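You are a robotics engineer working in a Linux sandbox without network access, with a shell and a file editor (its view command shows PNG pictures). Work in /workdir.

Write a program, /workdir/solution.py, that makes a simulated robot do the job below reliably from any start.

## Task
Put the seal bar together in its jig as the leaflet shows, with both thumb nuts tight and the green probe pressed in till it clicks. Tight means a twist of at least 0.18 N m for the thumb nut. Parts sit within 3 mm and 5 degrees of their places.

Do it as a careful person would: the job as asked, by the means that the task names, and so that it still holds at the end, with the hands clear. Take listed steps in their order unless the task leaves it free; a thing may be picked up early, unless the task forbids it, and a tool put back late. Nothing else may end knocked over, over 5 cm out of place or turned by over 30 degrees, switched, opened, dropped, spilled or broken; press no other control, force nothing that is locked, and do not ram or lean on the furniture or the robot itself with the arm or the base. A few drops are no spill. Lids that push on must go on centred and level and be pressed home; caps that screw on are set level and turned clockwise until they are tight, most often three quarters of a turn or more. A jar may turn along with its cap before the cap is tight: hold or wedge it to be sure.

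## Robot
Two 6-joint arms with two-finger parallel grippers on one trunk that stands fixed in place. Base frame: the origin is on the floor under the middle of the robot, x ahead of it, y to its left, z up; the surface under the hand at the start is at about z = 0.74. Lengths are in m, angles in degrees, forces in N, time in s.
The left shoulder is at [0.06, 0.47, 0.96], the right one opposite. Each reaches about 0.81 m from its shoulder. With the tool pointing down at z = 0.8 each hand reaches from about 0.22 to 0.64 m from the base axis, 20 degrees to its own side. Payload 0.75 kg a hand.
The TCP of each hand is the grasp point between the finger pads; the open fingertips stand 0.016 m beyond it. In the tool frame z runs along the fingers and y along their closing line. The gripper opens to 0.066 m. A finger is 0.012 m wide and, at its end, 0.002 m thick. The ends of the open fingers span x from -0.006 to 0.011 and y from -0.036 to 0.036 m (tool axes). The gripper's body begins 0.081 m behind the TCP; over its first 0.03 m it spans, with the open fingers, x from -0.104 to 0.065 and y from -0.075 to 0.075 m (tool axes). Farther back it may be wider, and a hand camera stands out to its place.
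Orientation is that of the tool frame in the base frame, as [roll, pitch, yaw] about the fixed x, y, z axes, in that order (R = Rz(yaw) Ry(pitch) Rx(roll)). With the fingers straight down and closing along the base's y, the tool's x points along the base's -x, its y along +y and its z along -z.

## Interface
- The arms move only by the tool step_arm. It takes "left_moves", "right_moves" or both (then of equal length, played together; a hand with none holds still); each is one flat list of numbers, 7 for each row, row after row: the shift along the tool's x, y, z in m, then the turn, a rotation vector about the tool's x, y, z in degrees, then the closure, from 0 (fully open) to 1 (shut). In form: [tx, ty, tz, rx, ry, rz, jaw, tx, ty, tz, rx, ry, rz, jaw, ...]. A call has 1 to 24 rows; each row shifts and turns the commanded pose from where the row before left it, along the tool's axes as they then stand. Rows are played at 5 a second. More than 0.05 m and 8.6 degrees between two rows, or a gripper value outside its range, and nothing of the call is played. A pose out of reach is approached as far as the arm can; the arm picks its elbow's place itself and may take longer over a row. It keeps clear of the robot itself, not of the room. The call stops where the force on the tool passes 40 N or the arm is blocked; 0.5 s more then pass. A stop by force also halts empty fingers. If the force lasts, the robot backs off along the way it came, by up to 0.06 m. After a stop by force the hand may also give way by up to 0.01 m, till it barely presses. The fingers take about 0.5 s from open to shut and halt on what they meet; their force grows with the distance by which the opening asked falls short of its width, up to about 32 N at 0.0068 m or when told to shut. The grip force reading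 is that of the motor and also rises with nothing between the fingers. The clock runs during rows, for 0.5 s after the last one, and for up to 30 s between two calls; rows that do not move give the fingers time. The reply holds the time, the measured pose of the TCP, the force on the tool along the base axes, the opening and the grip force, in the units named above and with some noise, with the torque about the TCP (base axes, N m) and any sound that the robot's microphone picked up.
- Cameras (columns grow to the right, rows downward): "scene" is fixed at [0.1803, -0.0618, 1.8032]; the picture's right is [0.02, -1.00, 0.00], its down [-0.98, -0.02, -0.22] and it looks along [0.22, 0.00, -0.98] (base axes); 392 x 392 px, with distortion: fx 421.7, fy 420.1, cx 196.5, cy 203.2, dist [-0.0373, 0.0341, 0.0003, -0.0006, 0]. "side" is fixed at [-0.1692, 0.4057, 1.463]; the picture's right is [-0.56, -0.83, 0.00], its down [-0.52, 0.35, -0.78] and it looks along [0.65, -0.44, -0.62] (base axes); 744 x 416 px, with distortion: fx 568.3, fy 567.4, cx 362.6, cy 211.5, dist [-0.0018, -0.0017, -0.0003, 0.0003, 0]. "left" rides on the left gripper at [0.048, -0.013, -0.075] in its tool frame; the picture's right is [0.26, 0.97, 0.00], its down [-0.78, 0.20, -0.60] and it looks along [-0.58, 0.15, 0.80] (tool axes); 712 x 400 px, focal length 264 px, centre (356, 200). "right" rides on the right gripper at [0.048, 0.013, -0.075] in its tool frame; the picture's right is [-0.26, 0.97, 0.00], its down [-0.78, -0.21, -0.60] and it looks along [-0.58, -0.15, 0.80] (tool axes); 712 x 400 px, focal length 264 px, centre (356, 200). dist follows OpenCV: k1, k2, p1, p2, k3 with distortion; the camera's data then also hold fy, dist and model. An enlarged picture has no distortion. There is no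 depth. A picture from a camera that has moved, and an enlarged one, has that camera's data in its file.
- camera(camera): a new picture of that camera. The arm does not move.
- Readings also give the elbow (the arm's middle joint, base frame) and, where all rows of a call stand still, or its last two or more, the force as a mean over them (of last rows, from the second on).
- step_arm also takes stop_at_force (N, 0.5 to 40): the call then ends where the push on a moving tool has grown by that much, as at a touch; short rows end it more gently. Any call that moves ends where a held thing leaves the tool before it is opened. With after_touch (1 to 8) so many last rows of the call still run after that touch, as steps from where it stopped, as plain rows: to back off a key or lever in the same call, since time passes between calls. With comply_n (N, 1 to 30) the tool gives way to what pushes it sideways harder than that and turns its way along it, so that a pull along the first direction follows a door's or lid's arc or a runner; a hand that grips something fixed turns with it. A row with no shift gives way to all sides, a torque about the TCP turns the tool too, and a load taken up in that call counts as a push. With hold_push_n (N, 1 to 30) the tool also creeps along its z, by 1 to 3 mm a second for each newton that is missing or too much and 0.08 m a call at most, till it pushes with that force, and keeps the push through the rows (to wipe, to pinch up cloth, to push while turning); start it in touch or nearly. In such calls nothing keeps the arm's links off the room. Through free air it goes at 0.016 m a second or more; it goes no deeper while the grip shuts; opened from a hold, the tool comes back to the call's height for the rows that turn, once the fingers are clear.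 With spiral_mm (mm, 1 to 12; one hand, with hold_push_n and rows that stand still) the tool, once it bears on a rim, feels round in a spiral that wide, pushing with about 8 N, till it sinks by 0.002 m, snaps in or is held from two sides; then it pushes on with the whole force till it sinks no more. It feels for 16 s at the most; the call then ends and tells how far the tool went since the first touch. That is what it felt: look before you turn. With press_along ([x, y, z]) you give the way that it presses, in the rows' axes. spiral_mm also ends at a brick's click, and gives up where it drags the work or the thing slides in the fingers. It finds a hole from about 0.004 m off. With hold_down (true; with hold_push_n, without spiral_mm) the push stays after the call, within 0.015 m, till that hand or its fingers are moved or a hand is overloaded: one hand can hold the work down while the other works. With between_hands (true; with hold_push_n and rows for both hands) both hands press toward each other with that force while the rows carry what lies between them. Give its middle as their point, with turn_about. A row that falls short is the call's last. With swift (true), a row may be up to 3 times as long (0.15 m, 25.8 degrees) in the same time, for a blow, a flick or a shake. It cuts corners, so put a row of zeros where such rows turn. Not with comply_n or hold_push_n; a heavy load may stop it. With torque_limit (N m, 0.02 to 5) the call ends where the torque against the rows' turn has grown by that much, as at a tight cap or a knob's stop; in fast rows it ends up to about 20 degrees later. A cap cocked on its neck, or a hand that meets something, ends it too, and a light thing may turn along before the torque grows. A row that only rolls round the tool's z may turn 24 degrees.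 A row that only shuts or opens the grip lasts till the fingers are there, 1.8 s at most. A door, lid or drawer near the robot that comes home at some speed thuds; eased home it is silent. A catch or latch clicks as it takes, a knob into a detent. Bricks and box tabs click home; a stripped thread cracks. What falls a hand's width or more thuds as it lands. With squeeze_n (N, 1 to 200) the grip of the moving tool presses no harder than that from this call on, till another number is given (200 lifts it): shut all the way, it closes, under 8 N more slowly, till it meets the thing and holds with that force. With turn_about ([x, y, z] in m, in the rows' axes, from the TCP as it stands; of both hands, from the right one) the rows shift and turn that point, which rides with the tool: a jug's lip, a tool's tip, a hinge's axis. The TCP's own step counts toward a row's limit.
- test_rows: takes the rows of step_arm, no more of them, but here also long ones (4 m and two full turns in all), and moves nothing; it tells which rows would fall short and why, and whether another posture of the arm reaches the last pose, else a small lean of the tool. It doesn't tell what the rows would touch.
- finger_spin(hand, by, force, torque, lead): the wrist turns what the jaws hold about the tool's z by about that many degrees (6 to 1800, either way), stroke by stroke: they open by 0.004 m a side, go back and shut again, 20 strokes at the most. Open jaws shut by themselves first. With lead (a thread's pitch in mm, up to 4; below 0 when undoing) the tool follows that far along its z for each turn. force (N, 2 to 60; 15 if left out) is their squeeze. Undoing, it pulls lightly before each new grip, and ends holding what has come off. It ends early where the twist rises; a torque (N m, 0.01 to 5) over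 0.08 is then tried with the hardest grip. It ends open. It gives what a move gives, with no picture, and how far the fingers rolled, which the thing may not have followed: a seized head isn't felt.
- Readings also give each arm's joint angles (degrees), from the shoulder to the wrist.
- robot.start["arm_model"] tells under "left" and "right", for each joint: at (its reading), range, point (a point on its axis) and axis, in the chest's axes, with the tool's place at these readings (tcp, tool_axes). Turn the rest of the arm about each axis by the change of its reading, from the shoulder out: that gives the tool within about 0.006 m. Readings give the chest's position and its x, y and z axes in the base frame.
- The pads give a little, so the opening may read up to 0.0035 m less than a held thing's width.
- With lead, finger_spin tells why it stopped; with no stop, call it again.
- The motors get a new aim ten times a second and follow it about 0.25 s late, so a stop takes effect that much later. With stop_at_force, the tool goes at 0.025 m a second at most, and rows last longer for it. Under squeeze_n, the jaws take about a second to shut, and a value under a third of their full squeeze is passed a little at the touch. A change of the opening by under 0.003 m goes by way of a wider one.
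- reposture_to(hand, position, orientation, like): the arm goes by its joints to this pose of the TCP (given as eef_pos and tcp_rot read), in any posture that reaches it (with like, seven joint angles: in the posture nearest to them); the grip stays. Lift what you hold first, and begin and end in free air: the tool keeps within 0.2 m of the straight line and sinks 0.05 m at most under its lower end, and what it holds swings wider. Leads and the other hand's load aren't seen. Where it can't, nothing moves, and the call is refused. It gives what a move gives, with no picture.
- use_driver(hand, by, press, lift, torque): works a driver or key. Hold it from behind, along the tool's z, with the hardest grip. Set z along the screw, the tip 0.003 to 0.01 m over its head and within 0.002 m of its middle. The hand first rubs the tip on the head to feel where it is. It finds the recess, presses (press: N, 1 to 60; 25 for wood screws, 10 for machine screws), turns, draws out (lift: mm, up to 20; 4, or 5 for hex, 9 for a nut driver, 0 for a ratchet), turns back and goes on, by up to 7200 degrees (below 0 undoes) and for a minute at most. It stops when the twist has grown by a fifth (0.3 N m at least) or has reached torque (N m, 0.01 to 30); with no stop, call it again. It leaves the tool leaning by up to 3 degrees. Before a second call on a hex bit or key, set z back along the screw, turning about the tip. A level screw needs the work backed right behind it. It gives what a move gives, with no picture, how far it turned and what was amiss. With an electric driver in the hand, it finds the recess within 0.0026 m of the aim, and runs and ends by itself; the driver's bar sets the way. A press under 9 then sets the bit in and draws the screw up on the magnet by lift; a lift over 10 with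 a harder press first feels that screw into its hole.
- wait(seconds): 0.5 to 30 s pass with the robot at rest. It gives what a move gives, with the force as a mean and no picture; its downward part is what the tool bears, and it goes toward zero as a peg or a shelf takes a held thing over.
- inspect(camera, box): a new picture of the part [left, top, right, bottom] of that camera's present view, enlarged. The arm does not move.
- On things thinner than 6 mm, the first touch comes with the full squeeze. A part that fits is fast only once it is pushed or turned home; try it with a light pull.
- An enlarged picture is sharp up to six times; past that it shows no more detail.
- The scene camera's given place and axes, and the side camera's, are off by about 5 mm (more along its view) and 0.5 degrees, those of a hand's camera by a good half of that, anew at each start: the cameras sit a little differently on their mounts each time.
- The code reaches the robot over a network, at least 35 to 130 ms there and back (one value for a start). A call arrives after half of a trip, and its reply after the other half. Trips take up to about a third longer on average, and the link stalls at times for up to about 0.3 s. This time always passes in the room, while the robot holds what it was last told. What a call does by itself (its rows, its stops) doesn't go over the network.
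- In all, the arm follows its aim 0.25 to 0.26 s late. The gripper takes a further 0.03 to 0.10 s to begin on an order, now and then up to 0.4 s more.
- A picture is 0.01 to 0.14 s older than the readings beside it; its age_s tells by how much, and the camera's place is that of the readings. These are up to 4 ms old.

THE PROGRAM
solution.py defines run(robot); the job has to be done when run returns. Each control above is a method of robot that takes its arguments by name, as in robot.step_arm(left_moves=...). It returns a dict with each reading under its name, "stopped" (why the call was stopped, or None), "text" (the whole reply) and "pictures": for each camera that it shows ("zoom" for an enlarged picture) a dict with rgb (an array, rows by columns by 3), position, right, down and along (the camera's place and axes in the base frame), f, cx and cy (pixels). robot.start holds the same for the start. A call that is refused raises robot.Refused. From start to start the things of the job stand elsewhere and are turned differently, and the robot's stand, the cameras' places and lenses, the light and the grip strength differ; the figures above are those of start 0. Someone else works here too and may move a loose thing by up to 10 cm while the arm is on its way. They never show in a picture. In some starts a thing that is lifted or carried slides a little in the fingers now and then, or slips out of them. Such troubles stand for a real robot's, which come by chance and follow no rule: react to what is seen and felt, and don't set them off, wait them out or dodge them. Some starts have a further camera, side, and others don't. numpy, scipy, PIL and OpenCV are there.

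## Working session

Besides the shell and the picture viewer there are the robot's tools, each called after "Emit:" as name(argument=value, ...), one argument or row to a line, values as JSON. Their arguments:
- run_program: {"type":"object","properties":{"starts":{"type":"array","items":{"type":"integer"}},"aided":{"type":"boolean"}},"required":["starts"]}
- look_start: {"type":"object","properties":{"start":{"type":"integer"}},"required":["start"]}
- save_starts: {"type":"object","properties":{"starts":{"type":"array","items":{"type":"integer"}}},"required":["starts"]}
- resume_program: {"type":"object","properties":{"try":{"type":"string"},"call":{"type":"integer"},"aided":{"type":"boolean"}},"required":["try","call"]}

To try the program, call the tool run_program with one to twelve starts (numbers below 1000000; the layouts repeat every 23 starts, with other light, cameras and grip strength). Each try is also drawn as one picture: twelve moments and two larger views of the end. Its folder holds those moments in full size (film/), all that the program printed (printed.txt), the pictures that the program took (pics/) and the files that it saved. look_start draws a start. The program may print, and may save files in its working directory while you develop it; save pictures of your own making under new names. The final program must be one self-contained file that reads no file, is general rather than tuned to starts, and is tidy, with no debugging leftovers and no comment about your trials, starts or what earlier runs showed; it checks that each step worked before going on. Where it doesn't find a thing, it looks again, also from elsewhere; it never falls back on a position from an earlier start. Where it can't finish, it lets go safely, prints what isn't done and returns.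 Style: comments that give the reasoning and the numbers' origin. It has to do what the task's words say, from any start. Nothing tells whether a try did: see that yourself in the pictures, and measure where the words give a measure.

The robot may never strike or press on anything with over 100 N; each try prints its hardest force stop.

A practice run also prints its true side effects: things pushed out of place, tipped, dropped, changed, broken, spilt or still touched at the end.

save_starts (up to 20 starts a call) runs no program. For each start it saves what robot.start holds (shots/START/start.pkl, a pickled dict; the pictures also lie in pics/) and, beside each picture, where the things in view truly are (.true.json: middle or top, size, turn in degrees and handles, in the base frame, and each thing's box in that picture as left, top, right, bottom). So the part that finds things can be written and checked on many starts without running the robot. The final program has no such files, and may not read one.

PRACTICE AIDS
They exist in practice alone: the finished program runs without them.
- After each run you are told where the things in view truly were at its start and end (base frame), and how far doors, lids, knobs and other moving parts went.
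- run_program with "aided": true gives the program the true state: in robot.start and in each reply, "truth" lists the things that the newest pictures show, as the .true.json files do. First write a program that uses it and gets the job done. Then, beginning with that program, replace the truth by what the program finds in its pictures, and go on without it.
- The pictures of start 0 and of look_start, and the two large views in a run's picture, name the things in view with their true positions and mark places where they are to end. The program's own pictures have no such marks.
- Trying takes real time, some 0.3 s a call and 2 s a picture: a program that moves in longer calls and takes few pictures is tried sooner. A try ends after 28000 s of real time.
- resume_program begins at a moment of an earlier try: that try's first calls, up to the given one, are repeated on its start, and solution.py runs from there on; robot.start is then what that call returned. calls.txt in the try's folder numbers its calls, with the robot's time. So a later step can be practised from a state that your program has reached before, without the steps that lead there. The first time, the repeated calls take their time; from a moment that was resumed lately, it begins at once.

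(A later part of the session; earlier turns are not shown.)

```bash
cd /workdir && sed -n 1,330p src/h_job.py
```

```text
# ---------------------------------------------------------------- the job

RACK_SEAT = 20 * MM                             # height of a heater's axis in the rack
STROKE_OPENING = 0.04


class Part:
    """A part that is not on its seat yet."""

    def __init__(self, kind, pose, fallen=False):
        self.kind, self.pose, self.fallen = kind, pose, fallen

    def solids(self):
        return self.kind.shape.solids_at(self.pose)


class Load:
    """A part in a hand; held is its pose in the tool's frame."""

    def __init__(self, arm, kind, held):
        self.arm, self.kind, self.held = arm, kind, held

    @property
    def pose(self):
        return self.arm.pose @ self.held

    def tool_for(self, pose, up=0):
        return shifted(pose, up * EZ) @ inv(self.held)


def ray_up(shot, T):
    """The step toward the camera that raises a thing by 1."""
    ray = shot.pose[:3, 3] - T[:3, 3]
    return ray / ray[2]


def best(fits):
    return max(fits, key=lambda fit: fit.found * fit.share)


def on_bench(kind, pose, up=EZ):
    """One camera judges depth badly; but no part reaches below the bench top."""
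    return shifted(pose, max(0, TABLE - apply(pose, kind.skin)[:, 2].min()) * up)


def standing_off(tool):
    """From here the hand's camera sees what the fingers would pinch at the tool pose."""
    return shifted(tool, 25 * MM * EZ - 30 * MM * tool[:3, 2])


class Job:
    def __init__(self, robot):
        self.robot = robot
        self.arms = [Arm(robot, name) for name in ("left", "right")]
        self.eyes = Eyes(robot, {arm.name: arm for arm in self.arms})
        self.unplaced = [(kind, seat) for kind in (HEATER, CLAMP, PLATE, NUT, PROBE) for seat in kind.seats]
        self.stack = BAR                        # the bar with all that is on it
        self.standing = []                      # a nut or the probe that is on it but not yet home
        self.bar = self.free = None
        self.fixtures = {}                      # the poses of the rack and the stand
        self.loose = []
        self.load = None
        self.at_bar = None                      # where the part in work was last known over the bar
        self.in_work, self.mishaps = None, 0    # its kind, and how often it has given trouble
        self.hints = []                         # poses in which it has been since
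        self.latest = self.earlier = None       # the scene camera's pictures, now and before it was lifted
        # Till the bench has been seen, all on it is taken to be a hand's width high.
        self.bench = Relief(np.full(GRID.shape[:2], TABLE + 0.1, np.float32))

    # -- what lies where

    def solids(self, *but):
        if self.bar is None:
            return []
        fixed = [solid for shape, pose in self.fixtures.items() for solid in shape.solids_at(pose)]
        loose = [solid for part in self.loose if part not in but for solid in part.solids()]
        return self.stack.solids_at(self.bar) + self.standing + fixed + loose

    def ground(self, *but):
        return self.bench.plus(self.solids(*but))

    def misfit(self, kind, target, pose):
        """How a part lies against its target, whichever way round: mm and degrees in the bar's axes."""
        target, pose = inv(self.bar) @ target, inv(self.bar) @ pose
        miss = min((offset(target @ turn, pose) for turn in kind.turns), key=lambda miss: norm(miss[3:]))
        return np.r_[miss[:3] / MM, deg(miss[3:]) * [1, kind is not HEATER, kind not in (NUT, PROBE)]]

    def other(self, arm):
        return self.arms[arm is self.arms[0]]

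    def parked(self, arm):
        return norm(arm.pose[:3, 3] - (0.27, -0.47 * arm.side, 1.03)) < 0.04

    def park(self, *arms):
        """Take hands out of the scene camera's view of the parts, the higher one first."""
        for arm in sorted(arms, key=lambda arm: -arm.pose[2, 3]):
            if not self.parked(arm):
                arm.travel(frame((0.27, -0.47 * arm.side, 1.03), leaning(0, 0)), self.ground(), pace=35,
                           beside=self.other(arm).solids() * (self.bar is not None))

    def find(self, kind, count, camera, shots):
        """Add parts of a kind that lie on the bench to the loose ones, till there are so many."""
        for guess in candidates(kind.shape, kind.rest, shots, kind.yaws, count + 7):
            found = [part for part in self.loose if part.kind is kind]
            if len(found) >= count:
                break
            if kind is HEATER and RACK in self.fixtures and norm((guess - self.fixtures[RACK])[:2, 3]) < 0.06:
                guess = shifted(guess, (RACK_SEAT - kind.rest[2, 3]) * ray_up(shots[0], guess))
            if min(s.distance(np.r_[guess[:2, 3], TABLE + 5 * MM]) for s in BAR.solids_at(self.bar)) < 2 * MM:
                continue
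            shot = self.eyes.close_up(camera, apply(guess, kind.shape.patches[:, :3]))
            # The plate often leans on a rest.
            sigma = spread((4, 4, 0.5), (7, 7, 3)) if kind is PLATE else spread((3, 3, 0.1), (0.1, 0.1, 3))
            fit = locate(kind.shape, shifted(guess, 4 * MM * ray_up(shot, guess) * (kind is PLATE)), [shot], sigma)
            new = all(norm((fit.pose - part.pose)[:3, 3]) > 12 * MM for part in found)
            if new and fit.share > (0.25 if kind is PROBE else 0.48):
                self.loose.append(Part(kind, on_bench(kind, fit.pose, ray_up(shot, fit.pose))))

    def find_fallen(self, kind, count, shots):
        """After a mishap a part may lie any way up and on other things.  Seek it where the scene
        has changed, and measure it from two sides unless it lies as parts usually do."""
        usual = [part for part in self.loose if part.kind is kind]
        self.loose = [part for part in self.loose if part.kind is not kind]
        ground, solids = self.ground(), self.solids()
        news = [shot.news(earlier) for shot, earlier in zip(shots, self.earlier)]
        guesses = candidates(kind.shape, kind.rest, news, kind.yaws, 3) + [part.pose for part in usual]
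        guesses += candidates(kind.shape, kind.rest, shots, kind.yaws, count + 1) * (len(usual) < count)
        places = [[pose] + ways_to_lie(kind, pose, ray_up(shots[0], pose), ground) for pose in guesses]
        seen = []
        for poses in places + [[pose] for pose in self.hints[-2:]]:
            shot = self.eyes.close_up("scene", apply(poses[-1], kind.skin), 25 * MM)
            sigma = spread((4, 4, 1.5), (3, 3, 12) if kind is NUT else (5, 5, 3))
            seen.append((best(locate(kind.shape, pose, [shot], sigma, apply(pose, kind.middle), solids) for pose in poses), poses, shot))
        taken = [apply(self.bar @ seat, kind.middle) for seat in kind.seats if all(seat is not s for _, s in self.unplaced)]
        for fit, poses, shot in sorted(seen, key=lambda s: -s[0].found * s[0].share):
            middle = apply(fit.pose, kind.middle)
            if len(taken) == len(kind.seats) or fit.share < (0.25 if kind is PROBE else 0.35):
                break
            if all(norm((middle - other)[:2]) > kind.width for other in taken):
                same = [part for part in usual if abs(self.misfit(kind, part.pose, fit.pose)).max() < 5]
                part = same[0] if same and self.mishaps < 2 else self.examine(kind, [fit.pose] + poses, shot)
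                if part:
                    part.fallen = not same
                    self.loose.append(part)
                    taken.append(middle)

    def examine(self, kind, poses, from_above):
        """Measure a part that is in one of these poses, adding a view from the side."""
        arm = self.arms[int(poses[0][1, 3] < self.bar[1, 3])]
        self.watch(arm, kind, poses[0])
        if norm((poses[0] - self.bar)[:3, 3]) < 0.15:
            self.eyes.sight(arm, self.stack, self.bar, kind.shape.solids_at(poses[0]))
        shots = [self.eyes.close_up(arm.name, apply(poses[0], kind.skin), 25 * MM), from_above]
        self.park(arm)
        sigma, solids = spread((4, 4, 6), (6, 6, 12 if kind is NUT else 3)), self.solids()
        fit = best(locate(kind.shape, pose, shots, sigma, apply(pose, kind.middle), solids) for pose in poses)
        dprint('EXAMINED', kind.name, round(fit.share, 2), fit.found, apply(fit.pose, kind.middle) * 1e3, fit.pose[:3, 1].round(2), fit.pose[:3, 2].round(2))
        if fit.share > 0.4:
            self.hints.append(fit.pose)
            return Part(kind, on_bench(kind, fit.pose))
        return None

    def survey(self):
        """Find the parts that are still to go on, and what else stands in the way."""
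        self.park(*self.arms)
        shots = self.eyes.overview()
        self.latest = [shot.rgb for shot in shots]
        self.earlier = self.earlier or self.latest
        self.fixtures = {}
        for shape in RACK, STAND:
            fits = [locate(shape, guess, shots, spread((3, 3, 0.1), (0.1, 0.1, 3)))
                    for guess in candidates(shape, frame(), shots, range(0, 180, 4), 2)]
            if fits and best(fits).share > 0.45:
                self.fixtures[shape] = best(fits).pose
        kinds, self.loose = [kind for kind, _ in self.unplaced], []
        for kind in dict.fromkeys(kinds):
            self.find(kind, kinds.count(kind), "scene", shots)
        count = kinds.count(self.in_work)
        if count and (self.mishaps or sum(part.kind is self.in_work for part in self.loose) < count):
            self.find_fallen(self.in_work, count, shots)
        self.bench, self.free = relief(shots, self.bar, self.solids())
        dprint('SURVEY', [(p.kind.name + '!' * p.fallen, ((p.pose - self.bar)[:3, 3] / MM).round().tolist()) for p in self.loose])

    def look_round(self, kind):
        """Seek a part with the hands' cameras, where the scene camera does not see it."""
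        for arm, (ahead, aside) in product(self.arms, ((0.06, 0.05), (0, 0.28), (-0.14, 0.1))):
            point = self.bar[:3, 3] + (ahead, -aside * arm.side, 0)
            pose = arm.looking_at(point, heading(point - shoulder(arm.side)), 25, 0, 0.3)
            if all(part.kind is not kind for part in self.loose) and arm.room(arm.joints_for(pose)) > 0:
                self.park(self.other(arm))
                arm.opening = WIDEST
                arm.travel(pose, self.ground())
                self.find(kind, 1, arm.name, [self.eyes.shot(arm.name)])

    def begin(self):
        """Find everything, and let each arm learn its errors by looking at the bar from several
        postures, the first ones well clear of everything."""
        self.park(*self.arms)
        if self.bar is None:
            self.bar = self.eyes.find_bar()
        self.survey()
        middle, ground = apply(self.bar, [0, -0.014, 0.03]), self.ground()
        for arm in self.arms:
            azimuth, tips_found = heading(middle - shoulder(arm.side)), False
            for aside, tilt, roll, distance in ((0, 30, 0, 0.3), (0, 30, 0, 0.24), (30, 45, 0, 0.22), (-25, 40, 60, 0.2),
                                                (30, 35, 140, 0.2), (30, 35, -140, 0.2), (-20, 30, -70, 0.2)):
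                pose = arm.looking_at(middle, azimuth + aside * arm.side, tilt, roll, distance)
                if arm.room(arm.joints_for(pose)) > 0:
                    arm.travel(pose, ground)
                    tips_found = tips_found or self.eyes.find_fingertips(arm)
                    dprint('TIPS', arm.name, tips_found, (arm.mount - arm.given_mount)[:3, 3] * 1e3)
                    self.eyes.sight(arm, self.stack, self.bar)
            self.park(arm)
            if len(arm.sightings) < 2 or not tips_found:
                raise Trouble("the " + arm.name + " hand's camera does not make out the bar and the fingers")

    # -- picking up

    def plan(self, parts, seat, direct):
        """The part to take next and its move: if direct, to the seat where one grip gets it
        there; else to a better place on the bench."""
        plans = [(plan_move(self.arms, p.kind, p.pose, seat, self.ground(p), self.mishaps), p) for p in parts if direct]
        if not any(move for move, _ in plans):
            plans = [(plan_detour(self.arms, p.kind, p.pose, seat, self.ground(p), self.free, self.mishaps), p) for p in parts]
        if not any(move for move, _ in plans):
            raise Trouble("no hand can take it")
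        return max((plan for plan in plans if plan[0]), key=lambda plan: plan[0].mark)

    def approach(self, parts, seat, direct):
        """Bring a hand over one of the parts, and measure that part with the hand's camera."""
        for _ in range(4):
            move, part = self.plan(parts, seat, direct)
            arm, kind, expected = move.arm, part.kind, part.pose
            self.park(self.other(arm))
            arm.opening = move.opening
            arm.travel(standing_off(move.pick), self.ground())
            shot = self.eyes.close_up(arm.name, apply(expected, kind.skin), 15 * MM)
            tilt = 6 if kind is PLATE else 0.7
            fit = locate(kind.shape, expected, [shot], spread((4, 4, 3 if kind is PLATE else 1.5), (tilt, tilt, 3)),
                         solids=self.solids(part))
            if fit.share < 0.45:
                raise Trouble("it is no longer where it was")
            part.pose = on_bench(kind, fit.pose, ray_up(shot, fit.pose) / 2)
            move.pick = part.pose @ inv(expected) @ move.pick
            # The room round the fingers was judged for the expected pose.
            if (abs(offset(expected, part.pose)) < spread((6, 6, 2.5), (2, 2, 5))).all():
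                return move, part
            part.pose = on_bench(kind, part.pose)
        raise Trouble("it does not lie still")

    def pick(self, parts, seat, direct=True):
        """Pinch one of the parts and lift it.  Returns where it is to go."""
        self.in_work = parts[0].kind
        move, part = self.approach(parts, seat, direct)
        arm, kind = move.arm, part.kind
        dprint('MOVE', kind.name, arm.name, round(move.mark), 'direct' if move.target is seat else move.target[:3, 3], deg(arm.joints_for(move.pick)).round(), inv(part.pose) @ move.pick[:, 3])
        arm.settle(shifted(move.pick, 20 * MM * EZ), 1.5)
        # Someone may have moved it meanwhile, and a finger would land on it.
        shot = self.eyes.close_up(arm.name, apply(part.pose, kind.skin))
        if locate(kind.shape, part.pose, [shot], spread(1.5, 1), solids=self.solids(part)).share < 0.35:
            raise Trouble("it is no longer where it was")
        arm.move(move.pick, 5, free=False)
        arm.settle(move.pick, 1.2)
        arm.relax()
        dprint('   at pick', show(move.pick, arm.pose), arm.upthrust)
        if norm((arm.pose - move.pick)[:3, 3]) > 5 * MM:
            raise Trouble("the hand does not get down to it")
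        held = inv(arm.pose) @ part.pose
        arm.grip(0, 5)
        dprint('   gap', arm.gap, 'held', held[:3, 3] * 1e3)
        if not -4.5 * MM < arm.gap - kind.width < 2 * MM:
            raise Trouble("the fingers missed it")
        self.loose.remove(part)
        self.earlier = self.latest
        self.hints += [part.pose] * part.fallen
        self.load = Load(arm, kind, shifted(held, -held[1, 3] * EY))
        # A part that hangs on a stud must come off it straight.
        lowest = self.ground().clearance(part.pose, kind.skin, 1) if part.fallen else 0
        arm.move(shifted(arm.pose, np.clip(5 * MM - lowest, 25 * MM, 50 * MM) * EZ), 5)
        self.look_at_load()
        return move.target

    def feel_load(self):
        if self.load.arm.gap < self.load.kind.width - 4.5 * MM:
            raise Trouble("it slipped out")

    def look_at_load(self):
        """Measure the part in the fingers: it can slide between the pads and swivel on them."""
        arm, kind = self.load.arm, self.load.kind
        self.feel_load()
        shot = self.eyes.close_up(arm.name, apply(self.load.pose, kind.skin))
        shot.pose = arm.mount
        fits = []
        for slide, swivel in ((2, 4), (5, 12)):
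            if not fits or fits[0].share < 0.6:
                sigma = spread((slide, 0.7, slide), (1.5, swivel, 1.5))
                fits.append(locate(kind.shape, self.load.held, [shot], sigma, 10 * MM * EZ))
        self.load.held = best(fits).pose

    # -- putting down

    def carry(self, target):
        """Bring the load over the target.  Returns the lowest pose to which the hand can take it."""
        load, ground = self.load, self.ground()
        marks, tools = rate_place(load.arm, load.kind, inv(load.held)[None], target, ground, grace=1.9)
        dprint('   place mark', marks, 'raised', (tools[0] @ load.held - target)[2, 3] * 1e3)
        if not np.isfinite(marks[0]):
            raise Trouble("it cannot be set down as it is held")
        goal = tools[0] @ load.held
        up = target[2, 3] + load.kind.above + 12 * MM - goal[2, 3]
        load.arm.travel(load.tool_for(goal, up), ground, apply(load.held, load.kind.skin), pace=15)
        self.look_at_load()
        return goal

    def let_go(self, arm):
        """Open the fingers a little and draw them away, first straight up."""
        self.load = None
        arm.relax()
        arm.grip(min(WIDEST, arm.gap + 8 * MM), 4)
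        there = arm.pose
        for pose in shifted(there, 25 * MM * EZ), standing_off(there):
            if arm.room(arm.line(pose)).min() > -3:
                arm.move(pose, 6)

    def put_down(self, spot):
        """Lay the load on the bench."""
        goal, load = self.carry(spot), self.load
        load.arm.settle(load.tool_for(goal, 10 * MM), 2)
```

```bash
cd /workdir && sed -n 330,660p src/h_job.py
```

```text
        load.arm.settle(load.tool_for(goal, 10 * MM), 2)
        load.arm.sink(load.tool_for(goal, -5 * MM), 4)
        self.let_go(load.arm)

    def lay_down(self):
        """Be rid of the load: level if the grip allows it, else as it hangs in the upright hand."""
        arm, kind, held, ground = self.load.arm, self.load.kind, self.load.held, self.ground()
        places = spots(kind, self.load.pose, self.free, ground, self.bar)
        for spot in places:
            if np.isfinite(rate_place(arm, kind, inv(held)[None], spot, ground)[0][0]):
                return self.put_down(spot)
        points = np.vstack([apply(held, kind.skin), skin(fingers(arm.gap), 5)])
        for spot in places:
            tool = frame(spot[:3, 3], leaning(heading(spot[:3, 3] - shoulder(arm.side)), 10))
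            tool = shifted(tool, -ground.clearance(tool, points, 1) * EZ)
            if arm.room(arm.joints_for(tool)) > 3:
                arm.travel(shifted(tool, 20 * MM * EZ), ground, points, pace=15)
                arm.sink(tool, 4)
                return self.let_go(arm)
        raise Trouble("there is no place to lay it down")

    def make_room(self):
        """Move those parts now that the growing stack would put out of the hands' reach."""
        for _ in range(len(self.unplaced)):
            self.survey()
            stack, doomed = [], [(part, self.bar @ part.kind.seats[0]) for part in self.loose if part.fallen]
            for kind, seat in self.unplaced:
                doomed += [(part, self.bar @ seat) for part in self.loose if part.kind is kind
                           and not can_take(self.arms, kind, part.pose, self.ground(part).plus(stack))
                           and can_take(self.arms, kind, part.pose, self.ground(part))]
                # The stack counts as 15 mm higher, to leave room for a second try after a slip.
                stack += kind.shape.solids_at(shifted(self.bar @ seat, 15 * MM * EZ))
            if not doomed:
                return
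            self.put_down(self.pick([doomed[0][0]], doomed[0][1], direct=False))

    # -- fitting a part to the bar

    def watch(self, watcher, kind, pose):
        """Bring a free hand to where it sees a part at the bar."""
        ground, other = self.ground().plus(kind.shape.solids_at(pose)), self.other(watcher).solids()
        watcher.opening = WIDEST
        watcher.travel(self.eyes.lookout(watcher, kind.shape, pose, self.stack, self.bar, ground.plus(other)), ground, beside=other)
        watcher.relax()

    def look_at_bar(self, kind, pose):
        """Pictures of a part at the bar, from the scene camera and the hands that are out."""
        points, load = apply(pose, kind.skin), kind.shape.solids_at(pose)
        # The plate has play on the studs, so the stud or hole itself has the last word.
        guide = self.stack.around(self.unplaced[0][1][:3, 3], 5 * MM) if kind.proud else None
        shots = []
        for arm in self.arms:
            if not self.parked(arm):
                far = norm(arm.pose[:3, 3] - pose[:3, 3]) > 0.09
                shots += self.eyes.sight(arm, self.stack, self.bar, load, points if far and guide else None, guide)[-1:]
        if not shots:
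            raise Trouble("the hands' cameras do not make out the bar")
        return shots + [self.eyes.close_up("scene", points)]

    def measure(self, kind, poses, shots, doubt):
        """Measure a part at the bar, to be expected within so many mm and degrees of one of the poses."""
        fits = []
        for wider, pose in product((1, 3), poses):
            if wider == 1 or max(fit.share for fit in fits) < 0.5:
                sigma = wider * spread(doubt, doubt)
                fits.append(locate(kind.shape, pose, shots, sigma, solids=self.stack.solids_at(self.bar)))
        return best(fits)

    def measure_load(self):
        """Measure the load against the bar.  Returns by how much it is not where it was thought."""
        load = self.load
        load.arm.relax()
        self.feel_load()
        shots = self.look_at_bar(load.kind, load.pose)
        fit, thought = self.measure(load.kind, [load.pose], shots, 1.5), load.pose
        if fit.share < 0.35:
            raise Trouble("the cameras do not make it out in the hand")
        load.held, self.at_bar = inv(load.arm.pose) @ fit.pose, fit.pose
        return norm((fit.pose - thought)[:3, 3])

    def lower(self, goal, left, enough):
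        """Lower the load till it is within enough of its goal.  Where it catches on an edge it is
        lifted a little and tried again, each time to another side; the holes have 1 mm of play."""
        arm, drift = self.load.arm, np.zeros(3)
        for aside in [0 * EX, 0 * EX, *0.9 * ring(EZ, 4), *1.9 * ring(EZ, 6)]:
            aim = shifted(self.load.tool_for(goal), MM * aside - 0.6 * drift)
            arm.settle(shifted(aim, (left + 2.5 * MM) * EZ), 0.5)
            left = arm.sink(aim, 3)
            drift = (arm.pose - aim)[:3, 3] * [1, 1, 0]
            self.feel_load()
            if left < enough:
                return True
            dprint('   CAUGHT', left * 1e3)
        return False

    def insert(self, target):
        """Set the load on its seat, and let go once the cameras show it there."""
        load = self.load
        arm, kind = load.arm, load.kind
        for _ in range(3):
            goal = self.carry(target)
            self.at_bar = load.pose
            clear = target[2, 3] + kind.above - goal[2, 3]
            self.watch(self.other(arm), kind, load.pose)
            for up in (9, 4, 4, 4):
                arm.settle(load.tool_for(goal, clear + up * MM), 1)
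                moved = self.measure_load()
                dprint('   over', self.misfit(kind, target, load.pose).round(1))
                if up == 4 and moved < 1.5 * MM:
                    break
            checkpoint(self, kind.name + '_over')
            lowest = max((goal - target)[2, 3], kind.proud - MM)
            goal = shifted(goal, (lowest - (goal - target)[2, 3]) * EZ)
            enough = max(kind.proud + 2.5 * MM - lowest, kind.fall + 2.5 * MM - lowest, 2 * MM)
            if self.lower(goal, target[2, 3] + kind.above - goal[2, 3], enough):
                # Studs and holes guide the others.  A heater falls free, and has 1 mm of play lengthwise.
                for _ in range(4 if kind is HEATER else 1):
                    self.measure_load()
                    miss = self.misfit(kind, target, load.pose)
                    dprint('   before release', miss.round(1))
                    bounds = (1.5, 0.6, 13.5, 2, 2, 1.2) if kind is HEATER else (3, 3, (lowest + enough) / MM + 2, 6, 6, 3)
                    if (abs(miss) < bounds).all():
                        return self.let_go(arm)
                    if kind is HEATER:
                        arm.settle(load.tool_for(goal, (load.pose - goal)[2, 3] + MM), 0.5)
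            arm.move(shifted(arm.pose, (target[2, 3] + kind.above + 12 * MM - load.pose[2, 3]) * EZ), 5)
            self.park(self.other(arm))
            self.look_at_load()
        raise Trouble("it does not go on")

    def on_seat(self, kind, target, pose):
        """Only its height tells that a part is off its stud, for sideways one view may err by 3 mm."""
        bounds = (2, 5, 4.5, 4, 4, 1.8) if kind is HEATER else (4.5, 4.5, kind.proud / 2 / MM + 3.5, 4, 4, 3)
        return (abs(self.misfit(kind, shifted(target, kind.proud / 2 * EZ), pose)) < bounds).all()

    def seated(self, kind, target):
        """Measure a part that no hand holds.  Returns its pose if it is on its seat, where it may
        still stand proud.  Before it is given up, it is looked at from two more sides."""
        expected = [shifted(target, up * EZ) for up in {kind.proud, 0}]
        for look in range(3):
            out = [arm for arm in self.arms if not self.parked(arm)]
            if look or len(out) < 2:
                far = max(out, key=lambda arm: norm((arm.pose - target)[:3, 3]), default=self.arms[int(target[1, 3] < 0)])
                self.watch(self.other(far) if len(out) == 1 else far, kind, expected[0])
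            shots = self.look_at_bar(kind, shifted(target, kind.proud / 2 * EZ))
            fit = self.measure(kind, expected, shots, 2)
            dprint('SEATED', kind.name, self.misfit(kind, target, fit.pose).round(1), round(fit.share, 2))
            if fit.share > 0.42 and self.on_seat(kind, target, fit.pose):
                return fit.pose
            fit = best([fit, self.measure(kind, [self.at_bar], shots, 3)])
            if fit.share > 0.55 and look:
                break
        self.at_bar, self.standing = None, []
        self.hints.append(fit.pose)
        raise Trouble("it is not on its seat")

    def fetch(self, kind):
        """Bring a part to a seat, by way of the bench where one grip will not do.  One that has
        fallen goes first, and stays where it is if it has fallen into a seat."""
        for _ in range(5):
            self.in_work = kind
            self.survey()
            self.look_round(kind)
            parts = [part for part in self.loose if part.kind is kind]
            if not parts:
                raise Trouble("it is not in view")
            for part, (k, (other, seat)) in product(parts, enumerate(self.unplaced)):
                if other is kind and self.on_seat(kind, self.bar @ seat, part.pose):
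                    self.unplaced.insert(0, self.unplaced.pop(k))
                    self.loose.remove(part)
                    self.at_bar = part.pose
                    return
            target = self.bar @ self.unplaced[0][1]
            destination = self.pick([part for part in parts if part.fallen] or parts, target)
            if destination is target:
                return self.insert(target)
            self.put_down(destination)
        raise Trouble("no grip gets it to the bar")

    def fit_next(self):
        """Put the next part on the bar, and work on it till the cameras show it all the way down."""
        if self.at_bar is None:
            self.fetch(self.unplaced[0][0])
        kind, seat = self.unplaced[0]
        target = self.bar @ seat
        worked = not kind.proud
        for _ in range(5):
            pose = self.seated(kind, target)
            miss = self.misfit(kind, target, pose)
            if worked and miss[2] + (90 * abs(rad(miss[3])) if kind is HEATER else 0) < 2.2:
                self.stack, self.standing, self.at_bar = self.stack.plus(kind.shape, seat), [], None
                del self.unplaced[0]
                return
            self.standing = kind.shape.solids_at(pose if kind is HEATER else shifted(target, miss[2] * MM * EZ))
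            checkpoint(self, kind.name + '_standing')
            if kind is HEATER:
                self.draw_in(pose, miss[1])
            elif kind is NUT:
                self.tighten(target)
            else:
                self.press(shifted(target, miss[2] * MM * EZ), kind)
            self.standing, worked = [], True
        raise Trouble("it does not go all the way down")

    # -- turning and pressing home

    def touch(self, point):
        """Set shut fingertips on a point on top of the standing part."""
        ground = self.ground()
        arm, tool = plan_press(self.arms, point, ground)
        self.park(self.other(arm))
        arm.opening = 0
        arm.travel(shifted(tool, 25 * MM * EZ), ground)
        self.eyes.sight(arm, self.stack, self.bar, self.standing)
        arm.settle(shifted(tool, 5 * MM * EZ), 1)
        arm.sink(shifted(tool, -4 * MM * EZ), 2)
        return arm, tool

    def draw_in(self, pose, miss):
        """A heater that misses its seat lengthwise by 1 mm has its ceramic end high; a fingertip draws it in."""
        arm, _ = self.touch(apply(pose, [0, 0.014, 0]) + 6.25 * MM * EZ)
        arm.move(shifted(arm.pose, -(miss + 2 * np.sign(miss)) * MM * self.bar[:3, 1] - 5 * MM * EZ), 1, free=False)
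        arm.move(shifted(arm.pose, 30 * MM * EZ), 5)

    def feel_twist(self, arm, path):
        """Turn the nut slowly, 4 degrees at a time, and return the greatest twist that it bore.
        The same steps with open fingers show the joints' own friction.  The fingers open while
        still wound up, for a hand that springs back would undo the nut."""
        readings = []
        for opening in (STROKE_OPENING, 0):
            arm.retrace(path)
            arm.follow(path[1:2], 25)
            arm.grip(opening, 4)
            readings.append([])
            for k, q in enumerate(path[2:12]):
                arm.follow([q], 25, free=False)
                readings[-1].append(arm.twist - (readings[0][k] if opening == 0 else 0))
                if opening == 0 and readings[1][-1] > 0.36:
                    break
        dprint('   twist', np.round(readings[0], 2), np.round(readings[1], 2))
        arm.grip(STROKE_OPENING, 4)
        return max(readings[1])

    def tighten(self, target):
        """Run a nut down its six turns of 1 mm, stroke by stroke, till it bears 0.27 N m:
        the 0.18 asked for and twice the readings' scatter."""
        ground = self.ground()
        arm, tools = plan_stroke(self.arms, target, ground)
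        dprint('STROKE', arm.name, len(tools) * 4, deg(arm.joints_for(tools[[0, -1]])).round().tolist())
        self.park(self.other(arm))
        arm.opening = STROKE_OPENING
        for tool in tools[-1], tools[0]:
            arm.travel(shifted(tool, 30 * MM * EZ), ground)
            self.eyes.sight(arm, self.stack, self.bar, self.standing)
        arm.move(shifted(tools[0], 2 * MM * EZ), 5)
        arm.settle(tools[0], 1.5)
        path, turns = arm.joints_for(tools), 0
        while True:
            arm.grip(0)
            if not -4.5 * MM < arm.gap - NUT.width < 2 * MM:
                raise Trouble("the fingers missed the nut")
            dprint('      from', show(tools[0], arm.pose))
            # Friction lets the hand stray 5 mm upward, which would lift a nut whose thread has not yet taken.
            stopped = arm.follow(path[1:], 25, free=False, bear=4 if turns < 1.5 else 0, torque_limit=0.3)
            turns += 4 * arm.index_on(path) / 360
            dprint('   stroke', round(turns, 2), arm.twist, arm.gap, show(tools[-1], arm.pose), bool(stopped))
            arm.grip(STROKE_OPENING)
            if (stopped or turns > 6.5) and self.feel_twist(arm, path) > 0.27:
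                return self.let_go(arm)
            if turns > 9:
                raise Trouble("the nut does not get tight")
            turns += 0.1 * bool(stopped)
            arm.retrace(path)

    def press(self, pose, kind):
        """Press a part down from above.  The probe snaps home at about 10 N; in the pinch it
        would swivel and jam."""
        arm, tool = self.touch(np.r_[pose[:2, 3], apply(pose, kind.skin)[:, 2].max()] + (kind is not PROBE) * 0.015 * pose[:3, 1])
        arm.heard = ""
        while arm.upthrust < (32 if kind is PROBE and "snap" not in arm.heard else 16) and arm.pose[2, 3] > tool[2, 3] - 25 * MM:
            if arm.push(tool, 1.5) or deg(abs(arm.aim - arm.q).max()) > 9:
                break
            dprint('   push', show(tool, arm.pose), arm.upthrust)
        arm.move(shifted(tool, 25 * MM * EZ), 5)

    # -- the whole

    def withdraw(self):
        """Lay down what a hand holds, and take both hands away."""
        load = self.load
        if load and load.arm.gap > load.kind.width - 4.5 * MM:
            if self.at_bar is not None:
                top = (self.bar @ self.unplaced[0][1])[2, 3] + load.kind.above + 12 * MM
                load.arm.move(shifted(load.arm.pose, max(0, top - load.pose[2, 3]) * EZ), 5)
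                self.at_bar = None
            self.park(self.other(load.arm))
            self.lay_down()
        self.load = None
        for arm in self.arms:
            if arm.pose[2, 3] < TABLE + 0.14:
                self.let_go(arm)
        self.park(*self.arms)

    def attempt(self, name, step, tries=8):
        self.in_work, self.hints, self.earlier = None, [], None
        for self.mishaps in range(tries):
            try:
                if self.mishaps:
                    self.withdraw()
                step()
                return True
            except (Trouble, self.robot.Refused) as trouble:
                print(f"While {name}: {trouble}")
                checkpoint(self, 'trouble')
        return False

    def work(self):
        going = self.attempt("finding the parts", self.begin) and self.attempt("making room", self.make_room)
        while going and self.unplaced:
            checkpoint(self, 'left%d' % len(self.unplaced))
            going = self.attempt("fitting the " + self.unplaced[0][0].name, self.fit_next)
        self.attempt("taking the hands away", self.withdraw)
        print("The seal bar is put together." if going else "Not fitted: " + ", ".join(kind.name for kind, _ in self.unplaced))


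def run(robot):
    Job(robot).work()
```

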